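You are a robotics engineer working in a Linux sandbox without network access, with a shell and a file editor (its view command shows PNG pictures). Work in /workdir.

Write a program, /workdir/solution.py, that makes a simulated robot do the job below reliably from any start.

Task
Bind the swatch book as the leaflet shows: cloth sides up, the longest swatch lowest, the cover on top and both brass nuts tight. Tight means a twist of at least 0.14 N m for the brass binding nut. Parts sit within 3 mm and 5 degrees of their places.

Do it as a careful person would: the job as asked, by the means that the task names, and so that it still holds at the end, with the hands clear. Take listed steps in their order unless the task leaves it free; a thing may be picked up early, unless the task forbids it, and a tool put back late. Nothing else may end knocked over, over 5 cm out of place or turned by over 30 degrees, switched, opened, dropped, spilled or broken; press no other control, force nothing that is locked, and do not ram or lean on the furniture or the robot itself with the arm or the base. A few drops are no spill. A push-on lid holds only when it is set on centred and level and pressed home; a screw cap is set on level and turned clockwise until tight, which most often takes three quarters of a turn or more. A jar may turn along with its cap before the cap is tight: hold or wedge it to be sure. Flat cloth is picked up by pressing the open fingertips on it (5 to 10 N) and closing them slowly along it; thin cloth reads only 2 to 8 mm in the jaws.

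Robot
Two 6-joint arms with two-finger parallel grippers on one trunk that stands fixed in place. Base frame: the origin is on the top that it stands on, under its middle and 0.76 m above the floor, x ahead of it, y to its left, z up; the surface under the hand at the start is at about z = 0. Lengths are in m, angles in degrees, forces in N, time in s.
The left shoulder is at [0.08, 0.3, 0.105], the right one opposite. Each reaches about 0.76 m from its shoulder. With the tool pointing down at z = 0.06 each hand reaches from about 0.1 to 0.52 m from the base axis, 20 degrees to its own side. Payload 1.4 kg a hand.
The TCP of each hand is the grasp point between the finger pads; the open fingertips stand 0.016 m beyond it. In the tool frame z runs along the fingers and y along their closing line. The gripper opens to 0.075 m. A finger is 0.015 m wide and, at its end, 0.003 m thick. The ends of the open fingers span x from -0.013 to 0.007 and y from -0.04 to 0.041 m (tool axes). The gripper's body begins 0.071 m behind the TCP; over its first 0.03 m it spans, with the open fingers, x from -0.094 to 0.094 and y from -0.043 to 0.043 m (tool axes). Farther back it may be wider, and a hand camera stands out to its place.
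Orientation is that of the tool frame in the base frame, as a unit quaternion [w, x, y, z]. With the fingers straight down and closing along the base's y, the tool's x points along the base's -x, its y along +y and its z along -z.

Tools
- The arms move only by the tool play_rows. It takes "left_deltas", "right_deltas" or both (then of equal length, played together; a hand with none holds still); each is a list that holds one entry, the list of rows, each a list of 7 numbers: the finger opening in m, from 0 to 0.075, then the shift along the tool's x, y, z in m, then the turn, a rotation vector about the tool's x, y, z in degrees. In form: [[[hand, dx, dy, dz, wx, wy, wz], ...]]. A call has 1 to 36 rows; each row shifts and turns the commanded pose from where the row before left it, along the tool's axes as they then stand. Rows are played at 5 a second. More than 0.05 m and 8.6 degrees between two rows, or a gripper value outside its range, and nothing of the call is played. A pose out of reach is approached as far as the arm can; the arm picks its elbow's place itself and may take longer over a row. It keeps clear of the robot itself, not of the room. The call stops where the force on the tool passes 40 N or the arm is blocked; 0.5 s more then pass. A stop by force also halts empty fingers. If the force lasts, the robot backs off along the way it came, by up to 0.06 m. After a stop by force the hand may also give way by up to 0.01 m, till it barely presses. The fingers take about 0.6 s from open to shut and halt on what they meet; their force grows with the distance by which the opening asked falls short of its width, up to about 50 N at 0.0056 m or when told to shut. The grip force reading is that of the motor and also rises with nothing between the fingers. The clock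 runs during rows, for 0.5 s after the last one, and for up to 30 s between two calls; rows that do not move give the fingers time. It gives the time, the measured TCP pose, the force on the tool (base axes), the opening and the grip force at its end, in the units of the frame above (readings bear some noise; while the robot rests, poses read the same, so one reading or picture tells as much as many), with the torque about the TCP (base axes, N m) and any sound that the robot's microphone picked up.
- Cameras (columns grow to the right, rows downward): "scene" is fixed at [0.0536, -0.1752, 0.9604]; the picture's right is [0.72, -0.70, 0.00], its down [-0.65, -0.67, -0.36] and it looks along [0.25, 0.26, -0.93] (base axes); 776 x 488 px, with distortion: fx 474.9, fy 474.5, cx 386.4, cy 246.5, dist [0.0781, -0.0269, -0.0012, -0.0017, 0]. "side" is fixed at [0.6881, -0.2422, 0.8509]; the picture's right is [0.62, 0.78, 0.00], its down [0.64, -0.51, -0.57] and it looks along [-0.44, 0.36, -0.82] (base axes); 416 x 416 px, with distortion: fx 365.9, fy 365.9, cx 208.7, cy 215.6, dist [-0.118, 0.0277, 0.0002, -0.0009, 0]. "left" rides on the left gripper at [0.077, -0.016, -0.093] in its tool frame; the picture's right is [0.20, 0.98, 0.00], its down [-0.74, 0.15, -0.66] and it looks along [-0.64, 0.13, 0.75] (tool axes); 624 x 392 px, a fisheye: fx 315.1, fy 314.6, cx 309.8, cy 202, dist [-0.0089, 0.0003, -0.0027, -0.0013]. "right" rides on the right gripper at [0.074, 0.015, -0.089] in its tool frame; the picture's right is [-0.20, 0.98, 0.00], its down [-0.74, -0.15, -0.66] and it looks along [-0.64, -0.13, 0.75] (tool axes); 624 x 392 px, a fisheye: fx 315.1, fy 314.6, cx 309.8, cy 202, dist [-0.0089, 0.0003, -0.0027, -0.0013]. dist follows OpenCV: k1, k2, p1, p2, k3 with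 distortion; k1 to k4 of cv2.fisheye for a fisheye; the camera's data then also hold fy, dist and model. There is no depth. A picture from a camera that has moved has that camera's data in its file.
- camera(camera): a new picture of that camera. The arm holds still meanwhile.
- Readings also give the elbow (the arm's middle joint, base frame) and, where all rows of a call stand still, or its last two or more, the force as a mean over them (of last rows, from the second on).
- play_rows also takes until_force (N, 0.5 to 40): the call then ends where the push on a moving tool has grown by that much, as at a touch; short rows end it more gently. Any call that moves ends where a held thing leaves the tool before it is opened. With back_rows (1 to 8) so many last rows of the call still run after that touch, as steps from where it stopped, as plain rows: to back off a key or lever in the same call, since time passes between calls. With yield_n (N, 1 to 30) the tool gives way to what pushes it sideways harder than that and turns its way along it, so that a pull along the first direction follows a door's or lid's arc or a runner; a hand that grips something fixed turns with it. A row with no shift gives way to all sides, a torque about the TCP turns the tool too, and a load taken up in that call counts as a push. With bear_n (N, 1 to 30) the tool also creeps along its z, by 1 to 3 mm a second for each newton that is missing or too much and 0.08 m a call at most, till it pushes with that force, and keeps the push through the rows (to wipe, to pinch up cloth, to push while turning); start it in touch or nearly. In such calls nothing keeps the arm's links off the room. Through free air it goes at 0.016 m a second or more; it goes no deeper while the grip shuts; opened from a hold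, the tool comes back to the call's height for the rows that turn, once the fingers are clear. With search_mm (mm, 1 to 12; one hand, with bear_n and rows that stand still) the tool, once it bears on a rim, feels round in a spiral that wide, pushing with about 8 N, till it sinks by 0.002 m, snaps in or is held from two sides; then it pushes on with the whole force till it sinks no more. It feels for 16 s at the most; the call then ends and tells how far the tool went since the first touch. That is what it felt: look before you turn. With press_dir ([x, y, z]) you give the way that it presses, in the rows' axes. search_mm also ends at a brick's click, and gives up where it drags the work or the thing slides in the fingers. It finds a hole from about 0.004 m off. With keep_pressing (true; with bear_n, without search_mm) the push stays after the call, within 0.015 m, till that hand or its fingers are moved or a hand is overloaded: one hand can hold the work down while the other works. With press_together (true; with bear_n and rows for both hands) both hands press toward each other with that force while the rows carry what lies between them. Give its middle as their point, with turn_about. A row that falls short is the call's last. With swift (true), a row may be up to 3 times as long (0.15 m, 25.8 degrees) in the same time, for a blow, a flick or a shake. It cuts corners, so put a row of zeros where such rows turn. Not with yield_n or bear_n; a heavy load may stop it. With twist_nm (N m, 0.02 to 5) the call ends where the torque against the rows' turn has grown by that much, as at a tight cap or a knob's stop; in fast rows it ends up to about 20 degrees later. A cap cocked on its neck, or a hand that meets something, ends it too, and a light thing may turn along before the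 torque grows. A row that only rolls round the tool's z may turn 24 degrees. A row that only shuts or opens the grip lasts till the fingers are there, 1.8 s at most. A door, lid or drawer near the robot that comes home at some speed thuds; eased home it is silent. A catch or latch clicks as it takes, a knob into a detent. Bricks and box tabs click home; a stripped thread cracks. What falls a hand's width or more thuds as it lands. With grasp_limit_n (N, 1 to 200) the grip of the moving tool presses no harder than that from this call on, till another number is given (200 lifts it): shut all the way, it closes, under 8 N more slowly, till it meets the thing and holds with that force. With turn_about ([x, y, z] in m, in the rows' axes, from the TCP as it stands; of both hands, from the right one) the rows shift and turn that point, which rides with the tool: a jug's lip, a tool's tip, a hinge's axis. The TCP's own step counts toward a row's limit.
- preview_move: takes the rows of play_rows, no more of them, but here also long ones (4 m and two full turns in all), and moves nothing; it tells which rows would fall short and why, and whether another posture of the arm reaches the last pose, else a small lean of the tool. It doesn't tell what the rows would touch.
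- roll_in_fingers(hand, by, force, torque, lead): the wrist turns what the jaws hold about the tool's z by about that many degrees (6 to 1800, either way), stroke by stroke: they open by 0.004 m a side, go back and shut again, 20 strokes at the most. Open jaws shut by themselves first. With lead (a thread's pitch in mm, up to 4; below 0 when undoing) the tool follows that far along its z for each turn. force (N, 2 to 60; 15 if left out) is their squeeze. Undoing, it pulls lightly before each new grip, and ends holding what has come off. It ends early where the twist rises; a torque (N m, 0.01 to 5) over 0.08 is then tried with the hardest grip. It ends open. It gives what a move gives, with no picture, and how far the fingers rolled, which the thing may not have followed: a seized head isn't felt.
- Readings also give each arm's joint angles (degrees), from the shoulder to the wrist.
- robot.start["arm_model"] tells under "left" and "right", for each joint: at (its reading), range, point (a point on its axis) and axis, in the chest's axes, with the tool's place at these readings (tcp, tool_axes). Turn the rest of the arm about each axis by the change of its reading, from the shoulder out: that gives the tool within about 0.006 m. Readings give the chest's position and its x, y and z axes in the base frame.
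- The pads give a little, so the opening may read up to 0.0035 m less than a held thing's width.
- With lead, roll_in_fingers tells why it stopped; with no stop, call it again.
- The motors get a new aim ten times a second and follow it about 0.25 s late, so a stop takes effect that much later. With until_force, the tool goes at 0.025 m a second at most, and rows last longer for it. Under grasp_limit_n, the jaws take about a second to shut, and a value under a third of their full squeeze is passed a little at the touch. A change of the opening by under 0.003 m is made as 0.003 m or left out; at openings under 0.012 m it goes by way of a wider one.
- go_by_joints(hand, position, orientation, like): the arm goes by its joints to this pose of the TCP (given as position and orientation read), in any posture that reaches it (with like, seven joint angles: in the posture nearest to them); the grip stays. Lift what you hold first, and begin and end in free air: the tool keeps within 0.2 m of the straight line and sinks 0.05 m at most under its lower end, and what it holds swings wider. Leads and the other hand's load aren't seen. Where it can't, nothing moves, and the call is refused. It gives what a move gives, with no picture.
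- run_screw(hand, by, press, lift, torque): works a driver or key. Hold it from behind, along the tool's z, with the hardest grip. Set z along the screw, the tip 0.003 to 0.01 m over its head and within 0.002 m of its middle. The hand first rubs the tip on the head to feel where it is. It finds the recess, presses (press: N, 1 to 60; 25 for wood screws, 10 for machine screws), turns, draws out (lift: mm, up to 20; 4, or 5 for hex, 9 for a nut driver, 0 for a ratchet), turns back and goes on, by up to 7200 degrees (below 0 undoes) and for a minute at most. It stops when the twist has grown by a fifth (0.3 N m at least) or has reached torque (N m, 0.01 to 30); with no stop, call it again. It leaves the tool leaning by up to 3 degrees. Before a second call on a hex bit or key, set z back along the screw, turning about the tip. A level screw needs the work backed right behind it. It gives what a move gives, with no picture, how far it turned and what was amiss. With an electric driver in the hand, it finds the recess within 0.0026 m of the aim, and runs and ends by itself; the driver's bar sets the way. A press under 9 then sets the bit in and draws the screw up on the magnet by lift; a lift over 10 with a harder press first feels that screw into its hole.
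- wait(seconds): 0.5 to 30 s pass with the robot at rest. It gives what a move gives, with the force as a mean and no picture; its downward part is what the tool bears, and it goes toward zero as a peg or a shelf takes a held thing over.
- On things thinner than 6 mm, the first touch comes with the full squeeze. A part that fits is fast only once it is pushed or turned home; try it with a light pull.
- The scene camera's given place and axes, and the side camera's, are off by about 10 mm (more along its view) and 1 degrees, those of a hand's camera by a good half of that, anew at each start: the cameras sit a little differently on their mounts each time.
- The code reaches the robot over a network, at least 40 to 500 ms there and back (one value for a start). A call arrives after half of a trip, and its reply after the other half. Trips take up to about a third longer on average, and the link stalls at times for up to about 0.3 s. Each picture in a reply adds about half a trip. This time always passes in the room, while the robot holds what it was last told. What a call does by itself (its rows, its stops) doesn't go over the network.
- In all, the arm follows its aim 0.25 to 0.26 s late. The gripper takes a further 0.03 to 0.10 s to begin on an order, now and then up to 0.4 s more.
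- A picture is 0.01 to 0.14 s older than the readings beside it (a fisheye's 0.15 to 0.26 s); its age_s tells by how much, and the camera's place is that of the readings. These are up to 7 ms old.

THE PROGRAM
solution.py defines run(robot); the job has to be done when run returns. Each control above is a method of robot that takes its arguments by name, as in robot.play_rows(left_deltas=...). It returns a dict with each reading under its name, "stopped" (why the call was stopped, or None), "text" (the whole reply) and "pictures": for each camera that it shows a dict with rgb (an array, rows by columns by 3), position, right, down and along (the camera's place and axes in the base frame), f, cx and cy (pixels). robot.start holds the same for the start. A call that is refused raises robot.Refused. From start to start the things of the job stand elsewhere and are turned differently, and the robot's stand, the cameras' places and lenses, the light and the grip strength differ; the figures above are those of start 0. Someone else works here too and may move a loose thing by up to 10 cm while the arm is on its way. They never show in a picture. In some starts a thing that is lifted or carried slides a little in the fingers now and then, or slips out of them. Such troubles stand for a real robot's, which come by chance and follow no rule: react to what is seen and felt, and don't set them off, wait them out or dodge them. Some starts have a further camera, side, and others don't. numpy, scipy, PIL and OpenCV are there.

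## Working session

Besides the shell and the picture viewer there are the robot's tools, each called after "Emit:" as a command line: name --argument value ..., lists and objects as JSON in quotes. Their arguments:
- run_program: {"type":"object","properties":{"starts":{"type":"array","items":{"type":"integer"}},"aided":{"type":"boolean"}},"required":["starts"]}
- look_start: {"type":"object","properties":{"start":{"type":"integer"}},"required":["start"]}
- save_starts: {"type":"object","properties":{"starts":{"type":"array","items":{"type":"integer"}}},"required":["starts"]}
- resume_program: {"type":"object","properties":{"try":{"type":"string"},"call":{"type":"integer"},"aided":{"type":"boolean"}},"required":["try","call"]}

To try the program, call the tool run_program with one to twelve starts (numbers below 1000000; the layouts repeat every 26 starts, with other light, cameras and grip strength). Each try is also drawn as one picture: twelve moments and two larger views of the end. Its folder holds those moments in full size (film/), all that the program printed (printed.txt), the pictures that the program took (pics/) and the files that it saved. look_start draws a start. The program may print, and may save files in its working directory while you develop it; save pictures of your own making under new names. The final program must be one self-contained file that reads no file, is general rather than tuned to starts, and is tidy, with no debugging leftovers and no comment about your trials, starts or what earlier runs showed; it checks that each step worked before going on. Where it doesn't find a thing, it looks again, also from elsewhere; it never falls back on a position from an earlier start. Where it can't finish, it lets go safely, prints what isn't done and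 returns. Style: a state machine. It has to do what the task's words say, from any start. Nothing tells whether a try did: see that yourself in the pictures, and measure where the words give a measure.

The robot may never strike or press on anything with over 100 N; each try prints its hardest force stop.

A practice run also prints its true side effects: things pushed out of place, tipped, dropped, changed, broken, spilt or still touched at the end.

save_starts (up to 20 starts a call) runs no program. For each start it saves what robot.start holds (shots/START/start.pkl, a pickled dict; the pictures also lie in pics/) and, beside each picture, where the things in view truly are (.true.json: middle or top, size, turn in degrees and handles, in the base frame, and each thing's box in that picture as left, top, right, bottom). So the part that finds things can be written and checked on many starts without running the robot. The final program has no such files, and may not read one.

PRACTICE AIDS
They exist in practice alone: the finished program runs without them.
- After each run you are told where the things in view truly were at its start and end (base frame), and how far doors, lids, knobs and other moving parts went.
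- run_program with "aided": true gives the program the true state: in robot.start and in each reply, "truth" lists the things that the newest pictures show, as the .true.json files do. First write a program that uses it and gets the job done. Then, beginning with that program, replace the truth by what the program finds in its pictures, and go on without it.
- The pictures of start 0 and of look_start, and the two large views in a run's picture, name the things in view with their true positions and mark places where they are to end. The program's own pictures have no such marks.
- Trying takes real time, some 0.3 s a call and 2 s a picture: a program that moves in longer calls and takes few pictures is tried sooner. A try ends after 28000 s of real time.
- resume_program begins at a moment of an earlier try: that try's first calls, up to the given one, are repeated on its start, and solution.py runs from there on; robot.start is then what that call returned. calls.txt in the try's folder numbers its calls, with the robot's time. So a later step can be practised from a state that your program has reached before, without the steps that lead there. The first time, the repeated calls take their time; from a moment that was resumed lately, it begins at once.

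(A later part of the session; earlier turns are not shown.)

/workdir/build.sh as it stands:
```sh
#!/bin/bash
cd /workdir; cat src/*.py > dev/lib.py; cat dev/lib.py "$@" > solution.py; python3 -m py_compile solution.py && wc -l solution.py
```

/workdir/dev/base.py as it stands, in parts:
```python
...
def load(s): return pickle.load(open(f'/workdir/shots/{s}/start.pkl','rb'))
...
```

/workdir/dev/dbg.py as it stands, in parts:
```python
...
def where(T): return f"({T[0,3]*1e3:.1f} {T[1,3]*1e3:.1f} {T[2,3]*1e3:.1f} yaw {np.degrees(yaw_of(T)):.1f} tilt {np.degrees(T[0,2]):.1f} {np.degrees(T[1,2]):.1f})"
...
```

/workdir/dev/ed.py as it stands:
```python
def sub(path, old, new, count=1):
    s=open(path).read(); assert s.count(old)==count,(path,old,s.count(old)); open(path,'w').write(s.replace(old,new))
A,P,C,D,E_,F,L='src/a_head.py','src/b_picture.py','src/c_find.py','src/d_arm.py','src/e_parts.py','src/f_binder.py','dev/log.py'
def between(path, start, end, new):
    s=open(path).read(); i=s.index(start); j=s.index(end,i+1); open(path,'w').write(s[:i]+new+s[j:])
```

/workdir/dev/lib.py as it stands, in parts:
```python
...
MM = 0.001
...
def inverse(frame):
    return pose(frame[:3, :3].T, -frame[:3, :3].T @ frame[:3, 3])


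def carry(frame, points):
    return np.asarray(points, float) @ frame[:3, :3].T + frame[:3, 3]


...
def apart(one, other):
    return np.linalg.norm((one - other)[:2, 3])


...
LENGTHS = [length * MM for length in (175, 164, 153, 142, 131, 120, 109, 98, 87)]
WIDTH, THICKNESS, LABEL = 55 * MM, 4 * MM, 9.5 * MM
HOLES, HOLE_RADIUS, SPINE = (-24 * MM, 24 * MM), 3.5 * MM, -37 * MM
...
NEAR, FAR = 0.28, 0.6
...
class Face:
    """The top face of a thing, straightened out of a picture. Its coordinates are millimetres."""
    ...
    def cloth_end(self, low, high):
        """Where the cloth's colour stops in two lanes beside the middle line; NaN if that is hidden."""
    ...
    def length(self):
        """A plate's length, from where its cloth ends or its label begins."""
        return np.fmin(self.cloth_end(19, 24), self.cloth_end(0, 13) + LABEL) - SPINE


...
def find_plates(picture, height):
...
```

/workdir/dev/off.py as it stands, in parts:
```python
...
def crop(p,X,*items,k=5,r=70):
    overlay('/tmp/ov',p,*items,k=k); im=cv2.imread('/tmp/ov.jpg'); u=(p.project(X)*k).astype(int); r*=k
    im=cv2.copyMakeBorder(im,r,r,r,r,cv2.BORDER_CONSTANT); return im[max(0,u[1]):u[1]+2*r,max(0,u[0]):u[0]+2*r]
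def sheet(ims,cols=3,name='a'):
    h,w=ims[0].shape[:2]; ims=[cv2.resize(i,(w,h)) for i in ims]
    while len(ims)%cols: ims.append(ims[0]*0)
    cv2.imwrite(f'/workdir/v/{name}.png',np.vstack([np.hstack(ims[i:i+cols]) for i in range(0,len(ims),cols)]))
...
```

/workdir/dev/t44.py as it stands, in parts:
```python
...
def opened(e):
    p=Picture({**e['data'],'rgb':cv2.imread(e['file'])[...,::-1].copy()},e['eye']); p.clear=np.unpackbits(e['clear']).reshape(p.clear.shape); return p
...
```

```bash
cd /workdir && python3 - <<'EOF'
exec(open('/workdir/dev/t44.py').read().split("if __name__")[0])
res=pickle.load(open('/tmp/plateres.pkl','rb'))
for name,f in (('near',lambda d:d<NEAR),('far',lambda d:d>=NEAR)):
    E=np.array([(l-L)*1e3 for r in res for L,l,d,z in r[4] if L and f(d) and z<.019 and np.isfinite(l)]); print(name,len(E),'median',np.median(E).round(1),'abs pct',np.percentile(abs(E),[50,90,95,99,100]).round(1),'>5.5:',(abs(E)>5.5).sum(), 'false',sum(1 for r in res for L,l,d,z in r[4] if not L and f(d)))
ims=[]
for run,n in (('020_start82',152),('027_start142',359),('023_start122',28)):
    e=[e for e in bank if e['run']==run and e['n']==n][0]; p=opened(e); t=LENGTHS[e['k']]
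    for s in find_plates(p,max(.012,e['plan'][2,3]-.004)):
        if apart(s.frame,e['plan'])<.04:
            T=inverse(p.eye)@s.frame; f=Face(p,T); print(run,n,t,s.length,f.cloth_end(19,24)-SPINE,f.cloth_end(0,13)+LABEL-SPINE,where(s.frame))
            ims.append(crop(p,carry(T,(.03,0,0)),(partial(plate_outline,t),T),k=2,r=150))
sheet(ims,3)
EOF
```

```text
near 822 median -0.5 abs pct [ 0.5  2.   2.5  5.5 95.5] >5.5: 9 false 3
far 1270 median -1.0 abs pct [ 1.   4.5  6.3 34.5 96.5] >5.5: 81 false 97
020_start82 152 0.164 0.153 0.1535 0.153 (414.8 391.1 15.8 yaw -83.1 tilt 0.8 -0.6)
027_start142 359 0.08700000000000001 0.0925 0.0925 0.10200000000000001 (418.5 -6.9 14.1 yaw -73.6 tilt 0.3 0.2)
023_start122 28 0.17500000000000002 0.1705 0.1705 0.171 (308.9 -57.4 16.1 yaw -104.0 tilt 1.1 1.4)
```

View /workdir/v/a.png

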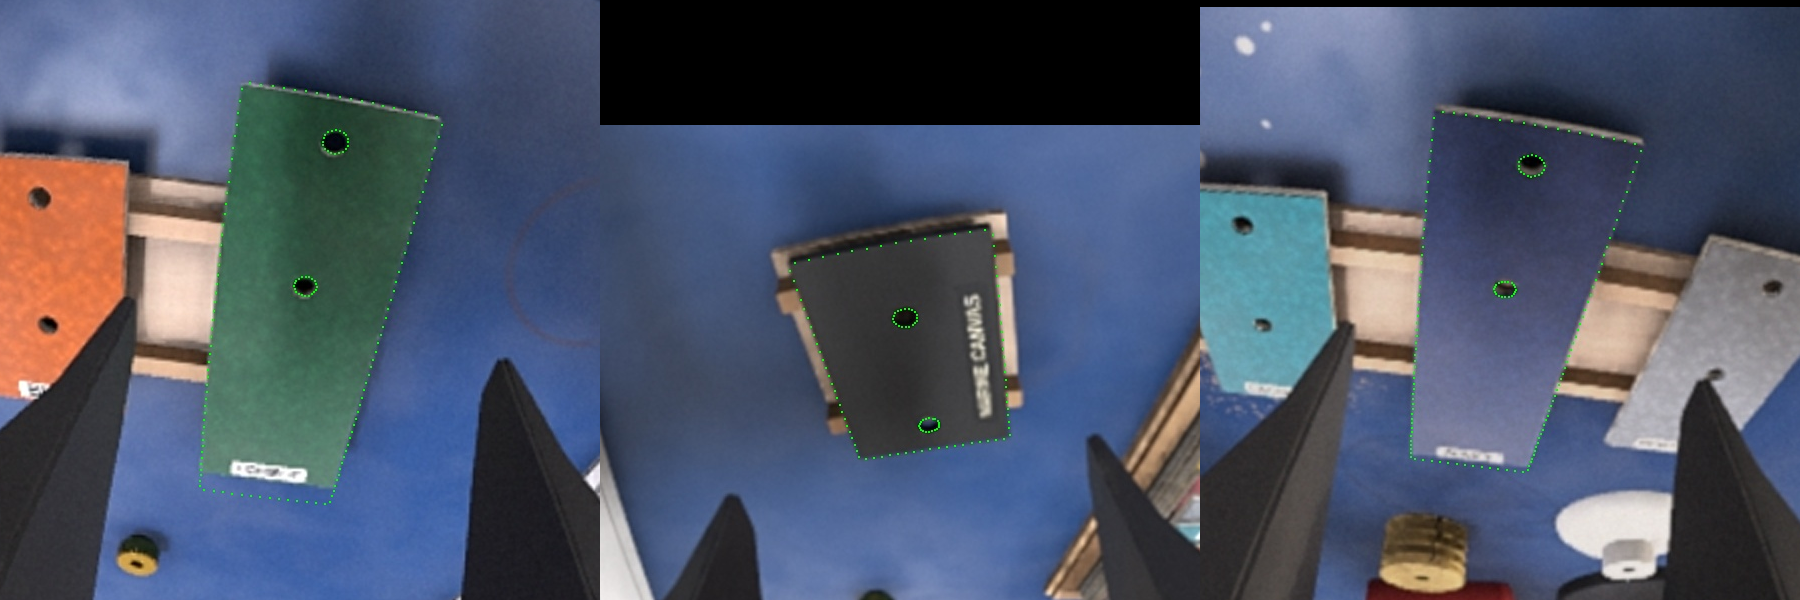

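```bash
cd /workdir && cat > /tmp/e4.py <<'EOF'
exec(open('/workdir/dev/ed.py').read())
between(C, "    def length(self):", "@dataclass(eq=False)", '''    def length(self):
        """From where the cloth ends or the label begins; the cover has no label, and its dark side adds to it."""
        end, label = self.cloth_end(19, 24) - SPINE, self.cloth_end(0, 13) - SPINE
        if abs(end - label) < 3 * MM and end < LENGTHS[-2]:
            return min(end, LENGTHS[-1])
        return np.fmin(end, label + LABEL)


''')
EOF
python3 /tmp/e4.py && ./build.sh && python3 dev/t44.py 2>&1 | grep -v "\[\]" | tail -14; python3 - <<'EOF'
import pickle,numpy as np
res=pickle.load(open('/tmp/plateres.pkl','rb'))
for t in (.087,.098,.109):
    for name,f in (('near',lambda d:d<.28),('far',lambda d:d>=.28)):
        E=np.array([l*1e3 for r in res for L,l,d,z in r[4] if abs(L-t)<.002 and f(d) and z<.019 and np.isfinite(l)]); print(t,name,len(E),np.percentile(E,[0,2,10,50,90,98,100]).round(1))
EOF
cat > /tmp/t.py <<'EOF'
import sys,pickle; sys.path.insert(0,'/workdir/dev')
from lib import *
F_=[f for f in pickle.load(open('/tmp/faces.pkl','rb')) if f['kind']=='book']; E=[]
for f in F_:
    face=Face.__new__(Face); face.__dict__=f['face']; face.lab=face.lab.astype(np.float32); face.x=face.x.astype(int); face.y=face.y.astype(int)
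    E.append((face.cloth_end(19,24)-SPINE-f['L'])*1e3)
    if not abs(E[-1])<2.2: print(f['run'],f['n'],f['L'],E[-1])
print(len(E),np.nanpercentile(np.abs(E),[50,90,99,100]))
EOF
python3 /tmp/t.py
```

```text
1732 solution.py
near 827 median -0.5 abs pct [ 0.5  2.   2.5 22.  95.5] >5.5: 13
far 1271 median -1.0 abs pct [ 1.   4.5  6.5 34.5 96.5] >5.5: 82
019_start76 28 175 [-5.]
020_start101 153 120 [-3.5]
020_start82 152 164 [-12.5]
020_start84 70 164 [-4.]
020_start84 78 164 [-4.]
020_start97 160 120 [-3.5]
023_start116 69 164 [-3.5]
023_start122 28 175 [-4.5]
027_start142 62 164 [4.]
027_start150 119 164 [nan]
target 486 [ 1.   2.   2.   4.  12.5]
0.087 near 56 [85.5 85.5 86.5 86.5 86.5 87.  87. ]
0.087 far 260 [82.5 83.7 84.5 86.5 87.  87.  98. ]
0.098 near 165 [87.  95.5 96.5 97.5 98.  98.  98.5]
0.098 far 134 [87. 87. 97. 98. 99. 99. 99.]
0.109 near 150 [ 87.  106.5 107.5 109.  109.5 112.5 115.5]
0.109 far 141 [101.  103.  105.  107.5 110.  111.  112. ]
020_start101 173 0.12 2.500000000000002
020_start84 253 0.12 3.500000000000003
020_start89 262 0.109 2.4999999999999885
023_start110 179 0.12 2.500000000000002
023_start117 287 0.109 2.4999999999999885
027_start136 182 0.12 2.500000000000002
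027_start142 384 0.08700000000000001 2.4999999999999885
027_start145 81 0.17500000000000002 2.500000000000002
307 [0.5 0.5 2.5 3.5]
```

```bash
cd /workdir && ./build.sh && wc -l solution.py && awk 'length>120' src/*.py | wc -l && (timeout 500 python3 dev/mock.py 20 | tail -1)
```

```text
1732 solution.py
1732 solution.py
0
END 805.799999999999 442 0
```

```bash
cd /workdir && cat src/a_head.py src/b_picture.py
```

```text
"""Bind the canvas swatch book: swatches, longest first, then the cover and the two nuts."""
from contextlib import suppress
from dataclasses import dataclass, replace
from functools import partial
from itertools import chain, islice, product
from operator import attrgetter, itemgetter

import cv2
import numpy as np
from scipy.spatial.transform import Rotation

MM = 0.001
DEG = np.pi / 180


# --------------------------------------------------------------------------------------------
# Poses are 4 x 4 matrices. A twist is a rotation vector followed by a shift.
# --------------------------------------------------------------------------------------------

def pose(axes=None, origin=(0, 0, 0)):
    result = np.eye(4)
    if axes is not None:
        result[:3, :3] = axes
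    result[:3, 3] = origin
    return result


def twist(vector):
    return pose(cv2.Rodrigues(np.array(vector[:3], float))[0], vector[3:])


def untwist(frame):
    return np.r_[Rotation.from_matrix(frame[:3, :3]).as_rotvec(), frame[:3, 3]]


def shift(x=0.0, y=0.0, z=0.0):
    return pose(None, (x, y, z))


def turn(x=0.0, y=0.0, z=0.0):
    return twist((x, y, z, 0, 0, 0))


def inverse(frame):
    return pose(frame[:3, :3].T, -frame[:3, :3].T @ frame[:3, 3])


def carry(frame, points):
    return np.asarray(points, float) @ frame[:3, :3].T + frame[:3, 3]


def flat(x, y, z, yaw):
    return shift(x, y, z) @ turn(z=yaw)


def yaw_of(frame):
    return np.arctan2(frame[1, 0], frame[0, 0])


def tilt_of(frame):
    return np.arccos(np.clip(frame[2, 2], -1, 1))


def levelled(frame, z):
    return flat(frame[0, 3], frame[1, 3], z, yaw_of(frame))


def apart(one, other):
    return np.linalg.norm((one - other)[:2, 3])


def angle_between(one, other):
    return np.arccos(np.clip((np.sum(one[:3, :3] * other[:3, :3]) - 1) / 2, -1, 1))


def unit(vector):
    return vector / np.linalg.norm(vector)


def wrapped(angle):
    return (angle + np.pi) % (2 * np.pi) - np.pi


def adjoint(frame):
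    """The matrix that takes a twist from the frame's own axes to its parent's."""
    axes, origin = frame[:3, :3], frame[:3, 3]
    return np.block([[axes, np.zeros((3, 3))], [np.cross(origin, axes.T).T, axes]])


def spread(tilt, yaw, across, height):
    """The covariance of a twist with these standard deviations."""
    return np.diag(np.square([tilt, tilt, yaw, across, across, height]))


def blend(start, end, share):
    step = untwist(inverse(start) @ end)
    return start @ twist(step * share)


# --------------------------------------------------------------------------------------------
# The kit. A plate's frame lies in its top face, midway between its holes, with x to its free
# end. The jig's frame lies on the table, midway between its posts, with x along the book.
# --------------------------------------------------------------------------------------------

LENGTHS = [length * MM for length in (175, 164, 153, 142, 131, 120, 109, 98, 87)]
WIDTH, THICKNESS, LABEL = 55 * MM, 4 * MM, 9.5 * MM
HOLES, HOLE_RADIUS, SPINE = (-24 * MM, 24 * MM), 3.5 * MM, -37 * MM
EDGES = "near", "far", "spine", "end"
POST_TOP, POST_RADIUS, BACK_TOP, REST_TOP = 57 * MM, 2.8 * MM, 11 * MM, 13 * MM
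NUT_RADIUS, NUT_HEIGHT, NUT_HEAD, NUT_BORE = 10.4 * MM, 14 * MM, 9 * MM, 3.1 * MM
THREAD_PITCH, THREAD_TURNS = 1 * MM, 5.6
JIG_MIDDLE = 53.25 * MM
BENCH = (0.0, 0.62), (-0.38, 0.64)
LEAFLET_FOOT, LEAFLET_LEAN, LEAFLET_END = 0.53, 0.5, (0.235, 0.27)

FINGER_EDGES = np.array([[4.23, 0.25, 17.18], [-7.57, -0.34, 14.56], [-55.45, 2.44, -39.83],
                         [5.78, 2.55, 16.25], [5.87, 7.42, -11.16], [6.0, 21.48, -45.13]]) * MM
FINGERTIP, WIDE_OPEN, TRAVEL = 16 * MM, 75 * MM, 100 * MM
HAND = np.array(list(product((-0.094, 0.094), (-0.043, 0.043), (-0.071, -0.12))))
WRIST, WRIST_BULGE = np.array([(0, 0, -0.165), (0, 0, -0.24)]), np.array([[0.125], [0.09]])
DOWNWARD, PADS, LEVEL = pose(np.diag([-1.0, 1.0, -1.0])), shift(z=10 * MM), np.eye(3)[:2]
ROUGHLY = spread(3 * DEG, 3 * DEG, 0.02, 0.015)
NEAR, FAR = 0.28, 0.6


# --------------------------------------------------------------------------------------------
# Outlines: what a camera at `eye` sees of a thing, as named runs of points with tangents.
# --------------------------------------------------------------------------------------------

def stack_top(layers):
    return BACK_TOP + layers * THICKNESS


def line(start, end, count, margin=2 * MM):
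    start, end = np.array(start, float), np.array(end, float)
    length = np.linalg.norm(end - start)
    along = (end - start) / length
    steps = np.linspace(margin, length - margin, count)[:, None]
    return np.hstack([start + steps * along, np.tile(along, (count, 1))])


def arc(centre, radius, count, middle=0.0, span=2 * np.pi):
    angle = middle + ((np.arange(count) + 0.5) / count - 0.5) * span
    cos, sin, zero = np.cos(angle), np.sin(angle), np.zeros(count)
    return np.c_[np.array(centre) + radius * np.c_[cos, sin, zero], -sin, cos, zero]


def cylinder_sides(x, radius, low, high, eye, count):
    away = np.arctan2(-eye[1], x - eye[0])
    touch = np.pi / 2 + np.arcsin(min(1.0, radius / max(np.hypot(eye[1], x - eye[0]), MM)))
    feet = [(x + radius * np.cos(angle), radius * np.sin(angle)) for angle in (away - touch, away + touch)]
    return np.vstack([line((*foot, low), (*foot, high), count, MM) for foot in feet]), away


def plate_outline(length, eye, with_end=True):
    end, half = SPINE + length, WIDTH / 2
    count = round(length / (3.5 * MM))
    runs = {"spine": line((SPINE, half, 0), (SPINE, -half, 0), 18),
            "near": line((SPINE, -half, 0), (end, -half, 0), count),
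            "far": line((end, half, 0), (SPINE, half, 0), count),
            "hole 0": arc((HOLES[0], 0, 0), HOLE_RADIUS, 20),
            "hole 1": arc((HOLES[1], 0, 0), HOLE_RADIUS, 20)}
    if with_end:
        runs["end"] = line((end, -half, 0), (end, half, 0), 14)
    return runs


def cover_outline(eye):
    """The cover's sides are as dark as its top, so of those that face the eye the lower edge shows."""
    runs = plate_outline(LENGTHS[-1], eye)
    for run in (runs[name] for name in EDGES):
        run[:, 2] -= THICKNESS * (np.cross(eye - run[0, :3], run[0, 3:])[2] > 0)
    return runs


def jig_outline(eye):
    inner, rails, board = np.array([[91.15, 29.6, 10.1], [103.2, 39.95, 10.1], [104.9, 43.0, 5.5]]) * MM
    middle = np.array([JIG_MIDDLE, 0, 0])
    runs = {"inner": [], "outer": []}
    for axis, count in ((0, 16), (1, 40)):
        for sign in (1, -1):
            out = sign * (eye - middle)[axis]
            outermost = max((rails, board, board * (1, 1, 0)),
                            key=lambda edge: (edge[axis] - out) / (eye[2] - edge[2]))
            for name, edge in (("inner", inner), ("outer", outermost)):
                ends = np.tile(edge, (2, 1))
                ends[:, axis] *= sign
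                ends[0, 1 - axis] *= -1
                runs[name].append(line(*(ends + middle), count, 4 * MM))
    return {name: np.vstack(parts) for name, parts in runs.items()}


def posts_outline(layers, indices, eye):
    """Against the dark cover the bright posts look thicker."""
    runs, glare = {}, 0.3 * MM * (layers == len(LENGTHS))
    for index in indices:
        sides, away = cylinder_sides(HOLES[index], POST_RADIUS + glare, stack_top(layers), POST_TOP - 3 * MM, eye, 12)
        tip = arc((HOLES[index], 0, POST_TOP), 2.05 * MM + glare, 8, away, 2.4)
        runs[f"post {index}"] = np.vstack([sides, tip])
    return runs


def nut_outline(eye):
    """The nut's frame lies in its top face."""
    sides, away = cylinder_sides(0, NUT_RADIUS, -NUT_HEAD, 0, eye, 4)
    return {"rim": arc((0, 0, 0), NUT_RADIUS, 48), "bore": arc((0, 0, 0), NUT_BORE, 20),
            "wall": np.vstack([sides, arc((0, 0, -NUT_HEAD), NUT_RADIUS, 14, away + np.pi, 110 * DEG)])}


def finger_outline(opening, eye):
    corner = FINGER_EDGES + (0, opening / 2, 0)
    run = np.vstack([line(corner[0], corner[1], 6, 1.5 * MM), line(corner[1], corner[2], 20, 3 * MM),
                     line(corner[3], corner[4], 12, 1.5 * MM), line(corner[4], corner[5], 20, 3 * MM),
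                     line(corner[0], corner[3], 2, 0.5 * MM)])
    return {"one": run, "other": run * (1, -1, 1, 1, -1, 1)}


def box_edges(x_range, y_range, z_range):
    """Points along the top and bottom rims of a box."""
    corners = [(x_range[0], y_range[0]), (x_range[1], y_range[0]), (x_range[1], y_range[1]), (x_range[0], y_range[1])]
    return np.vstack([line((*corners[i - 1], z), (*corners[i], z), 12, 0)[:, :3] for i in range(4) for z in z_range])


def patch(x_range, half_width):
    """Points that cover a level rectangle."""
    xs, ys = (np.linspace(low, high, int((high - low) / (8 * MM)) + 2)
              for low, high in (x_range, (-half_width, half_width)))
    return np.array([(x, y, 0) for x in xs for y in ys])


# --------------------------------------------------------------------------------------------
# Pictures, and fitting outlines to their edges
# --------------------------------------------------------------------------------------------

def camera_pose(data):
    axes = np.array([data["right"], data["down"], data["along"]]).T
    return pose(Rotation.from_matrix(axes).as_matrix(), data["position"])


@dataclass
class Fit:
    """An outline laid on a picture."""
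    in_camera: np.ndarray
    information: np.ndarray
    matched: dict
    visible: dict
    score: float

    def share(self, *names):
        names = names or self.matched
        return sum(self.matched[name] for name in names) / max(1, sum(self.visible[name] for name in names))

    def count(self, *names):
        return sum(self.matched[name] for name in names or self.matched)

    def drawn_to(self, expected, doubt, size_doubt):
        """The pose, moved along the line of sight toward an expected one: size tells distance only roughly."""
        sight = np.r_[0, 0, 0, self.in_camera[:3, 3] @ self.in_camera[:3, :3]]
        pull = np.linalg.solve(doubt, sight)
        share = pull @ untwist(inverse(expected) @ self.in_camera) / (pull @ sight + size_doubt ** -2)
        return self.in_camera @ twist(-share * sight)


class Picture:
    def __init__(self, data, eye=None):
        self.data = data
        self.eye = camera_pose(data) if eye is None else eye
        colour = cv2.cvtColor(data["rgb"].astype(np.float32) / 255, cv2.COLOR_RGB2Lab)
        self.lab = cv2.GaussianBlur(colour, (0, 0), 0.6)
        self.lens = np.zeros(colour.shape[:2], np.uint8)
        self.lens[2:-2, 2:-2] = 1
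        if data.get("model") == "fisheye":
            rows, columns = np.indices(self.lens.shape)
            self.lens[np.hypot(columns - data["cx"], rows - data["cy"]) > 0.98 * data["f"]] = 0
        self.clear = self.lens.copy()

    def project(self, points):
        """Pixels of points that are given in the camera's frame."""
        x, y, z = np.moveaxis(points, -1, 0)
        k = np.r_[self.data.get("dist", ()), np.zeros(5)]
        if self.data.get("model") == "fisheye":
            radius = np.hypot(x, y) + 1e-12
            angle = np.minimum(np.arctan2(radius, z), 1.5)
            scale = angle * np.polyval([k[3], k[2], k[1], k[0], 1], angle ** 2) / radius
            u, v = x * scale, y * scale
        else:
            x, y = (np.clip(value / np.maximum(z, 1e-6), -1.2, 1.2) for value in (x, y))
            square = x * x + y * y
            scale = np.polyval([k[4], k[1], k[0], 1], square)
            u = x * scale + 2 * k[2] * x * y + k[3] * (square + 2 * x * x)
            v = y * scale + k[2] * (square + 2 * y * y) + 2 * k[3] * x * y
        return np.stack([self.data["f"] * u + self.data["cx"],
                         self.data.get("fy", self.data["f"]) * v + self.data["cy"]], -1)

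    def reach(self, in_camera, length):
        """How many pixels this length spans at a thing's place."""
        return max(3.0, self.data["f"] * length / np.linalg.norm(in_camera[:3, 3]))

    @staticmethod
    def sample(image, pixels, method=cv2.INTER_LINEAR):
        grid = np.asarray(pixels, np.float32)
        values = cv2.remap(image, grid.reshape(len(grid), -1, 2), None, method)
        return values.reshape(grid.shape[:-1] + image.shape[2:])

    def without(self, *bodies, mask=None):
        """The mask of usable pixels, less these convex bodies (points in the camera's frame)."""
        mask = (self.clear if mask is None else mask).copy()
        for body in bodies:
            hull = cv2.convexHull(self.project(body).round().astype(np.int32))
            cv2.fillConvexPoly(mask, hull, 0)
            cv2.polylines(mask, [hull], True, 0, 5)
        return mask

    def directions(self, points, tangents):
        pixels = self.project(points)
        along = self.project(points + 1e-4 * tangents) - pixels
        along /= np.linalg.norm(along, axis=-1, keepdims=True) + 1e-12
        return pixels, along, np.stack([-along[..., 1], along[..., 0]], -1)

    def nearest_edges(self, points, tangents, reach, mask):
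        """For each outline point, the best colour edge within `reach` pixels across the outline."""
        pixels, along, across = self.directions(points, tangents)
        steps = np.arange(-reach - 1, reach + 1.01, 0.5)
        grid = pixels[:, None] + steps[None, :, None] * across[:, None]
        profile = sum(self.sample(self.lab, grid + side * along[:, None], cv2.INTER_CUBIC) for side in (-1, 0, 1)) / 3
        slope = np.linalg.norm(profile[:, 2:] - profile[:, :-2], axis=2)
        steps, before, here, after = steps[2:-2], slope[:, :-2], slope[:, 1:-1], slope[:, 2:]
        usable = self.sample(mask, grid[:, 2:-2], cv2.INTER_NEAREST) > 0
        peaks = usable & (here >= before) & (here >= after) & (here > 1.5)
        score = peaks * np.sqrt(here) * np.exp(-0.5 * (steps / (0.8 * reach)) ** 2)
        best = (np.arange(len(points)), score.argmax(1))
        bend = before[best] - 2 * here[best] + after[best] - 1e-6
        offset = steps[best[1]] + 0.25 * (before[best] - after[best]) / bend
        visible = usable[:, len(steps) // 2]
        return pixels + offset[:, None] * across, across, visible & (score[best] > 0), visible, here[best]

    def fit(self, outline, guess, doubt, reach=6, mask=None, start=None):
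        """Refine a thing's pose in the camera's frame; `doubt` is the guess's covariance."""
        mask = self.clear if mask is None else mask
        prior = np.linalg.inv(doubt)
        found = guess if start is None else start
        for width in [wide for wide in (14, 10, 8, 6, 5, 4, 3, 3) if wide <= reach] + [2, 2, 2]:
            runs = outline(inverse(found)[:3, 3])
            points, tangents = np.hsplit(np.vstack(list(runs.values())), 2)
            edges, across, met, visible, strength = self.nearest_edges(
                carry(found, points), tangents @ found[:3, :3].T, width, mask)
            trust = met * strength ** 2 / (strength ** 2 + 9) / (0.5 * width) ** 2
            for _ in range(3):
                seen = carry(found, points)
                pixels = self.project(seen)
                error = np.sum((pixels - edges) * across, 1)
                pull = np.stack([np.sum((self.project(seen + 1e-6 * axis) - pixels) * across, 1) / 1e-6
                                 for axis in found[:3, :3].T], 1)
                jacobian = np.hstack([np.cross(points, pull), pull])
                weight = trust / (1 + (error / (0.25 * width)) ** 2)
                information = jacobian.T @ (jacobian * weight[:, None])
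                gradient = jacobian.T @ (weight * error) + prior @ untwist(inverse(guess) @ found)
                found = found @ twist(-np.linalg.solve(information + prior, gradient))
        names = np.repeat(list(runs), [len(run) for run in runs.values()])
        close = met & (np.abs(error) < 0.8)
        return Fit(found, information, {name: int(close[names == name].sum()) for name in runs},
                   {name: int(visible[names == name].sum()) for name in runs},
                   np.sum(close * strength / (strength + 8)))

    def best_fit(self, outline, guess, doubt, reach, starts, mask=None):
        return max((self.fit(outline, guess, doubt, reach, mask, start) for start in starts), key=attrgetter("score"))

    def polished(self, fit, outline, jolts):
        """The fit, jolted out of each lock on neighbouring edges for as long as that improves it."""
        while True:
            reach = self.reach(fit.in_camera, 3 * MM)
            better = self.best_fit(outline, fit.in_camera, ROUGHLY, reach, [fit.in_camera @ jolt for jolt in jolts])
            if better.score < fit.score + 1:
                return fit
            fit = better

    def best_shift(self, outline, guess, axes, extent, step, mask=None):
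        """The guess, moved over a grid along two of its axes to where edges support it best."""
        mask = self.clear if mask is None else mask
        points, tangents = np.hsplit(np.vstack(list(outline(inverse(guess)[:3, 3]).values())), 2)
        steps = np.arange(-extent, extent + step / 2, step)
        offsets = np.stack(np.meshgrid(steps, steps), -1).reshape(-1, 2) @ np.asarray(axes)
        pixels, _, across = self.directions(carry(guess, points + offsets[:, None]), tangents @ guess[:3, :3].T)
        soft = cv2.GaussianBlur(self.lab, (0, 0), 1.0)
        one_side, other_side = (self.sample(soft, pixels + side * across) for side in (1.5, -1.5))
        contrast = np.linalg.norm(one_side - other_side, axis=2)
        support = np.where(self.sample(mask, pixels, cv2.INTER_NEAREST) > 0, contrast / (contrast + 8), 0.2)
        return guess @ shift(*offsets[support.sum(1).argmax()])
```

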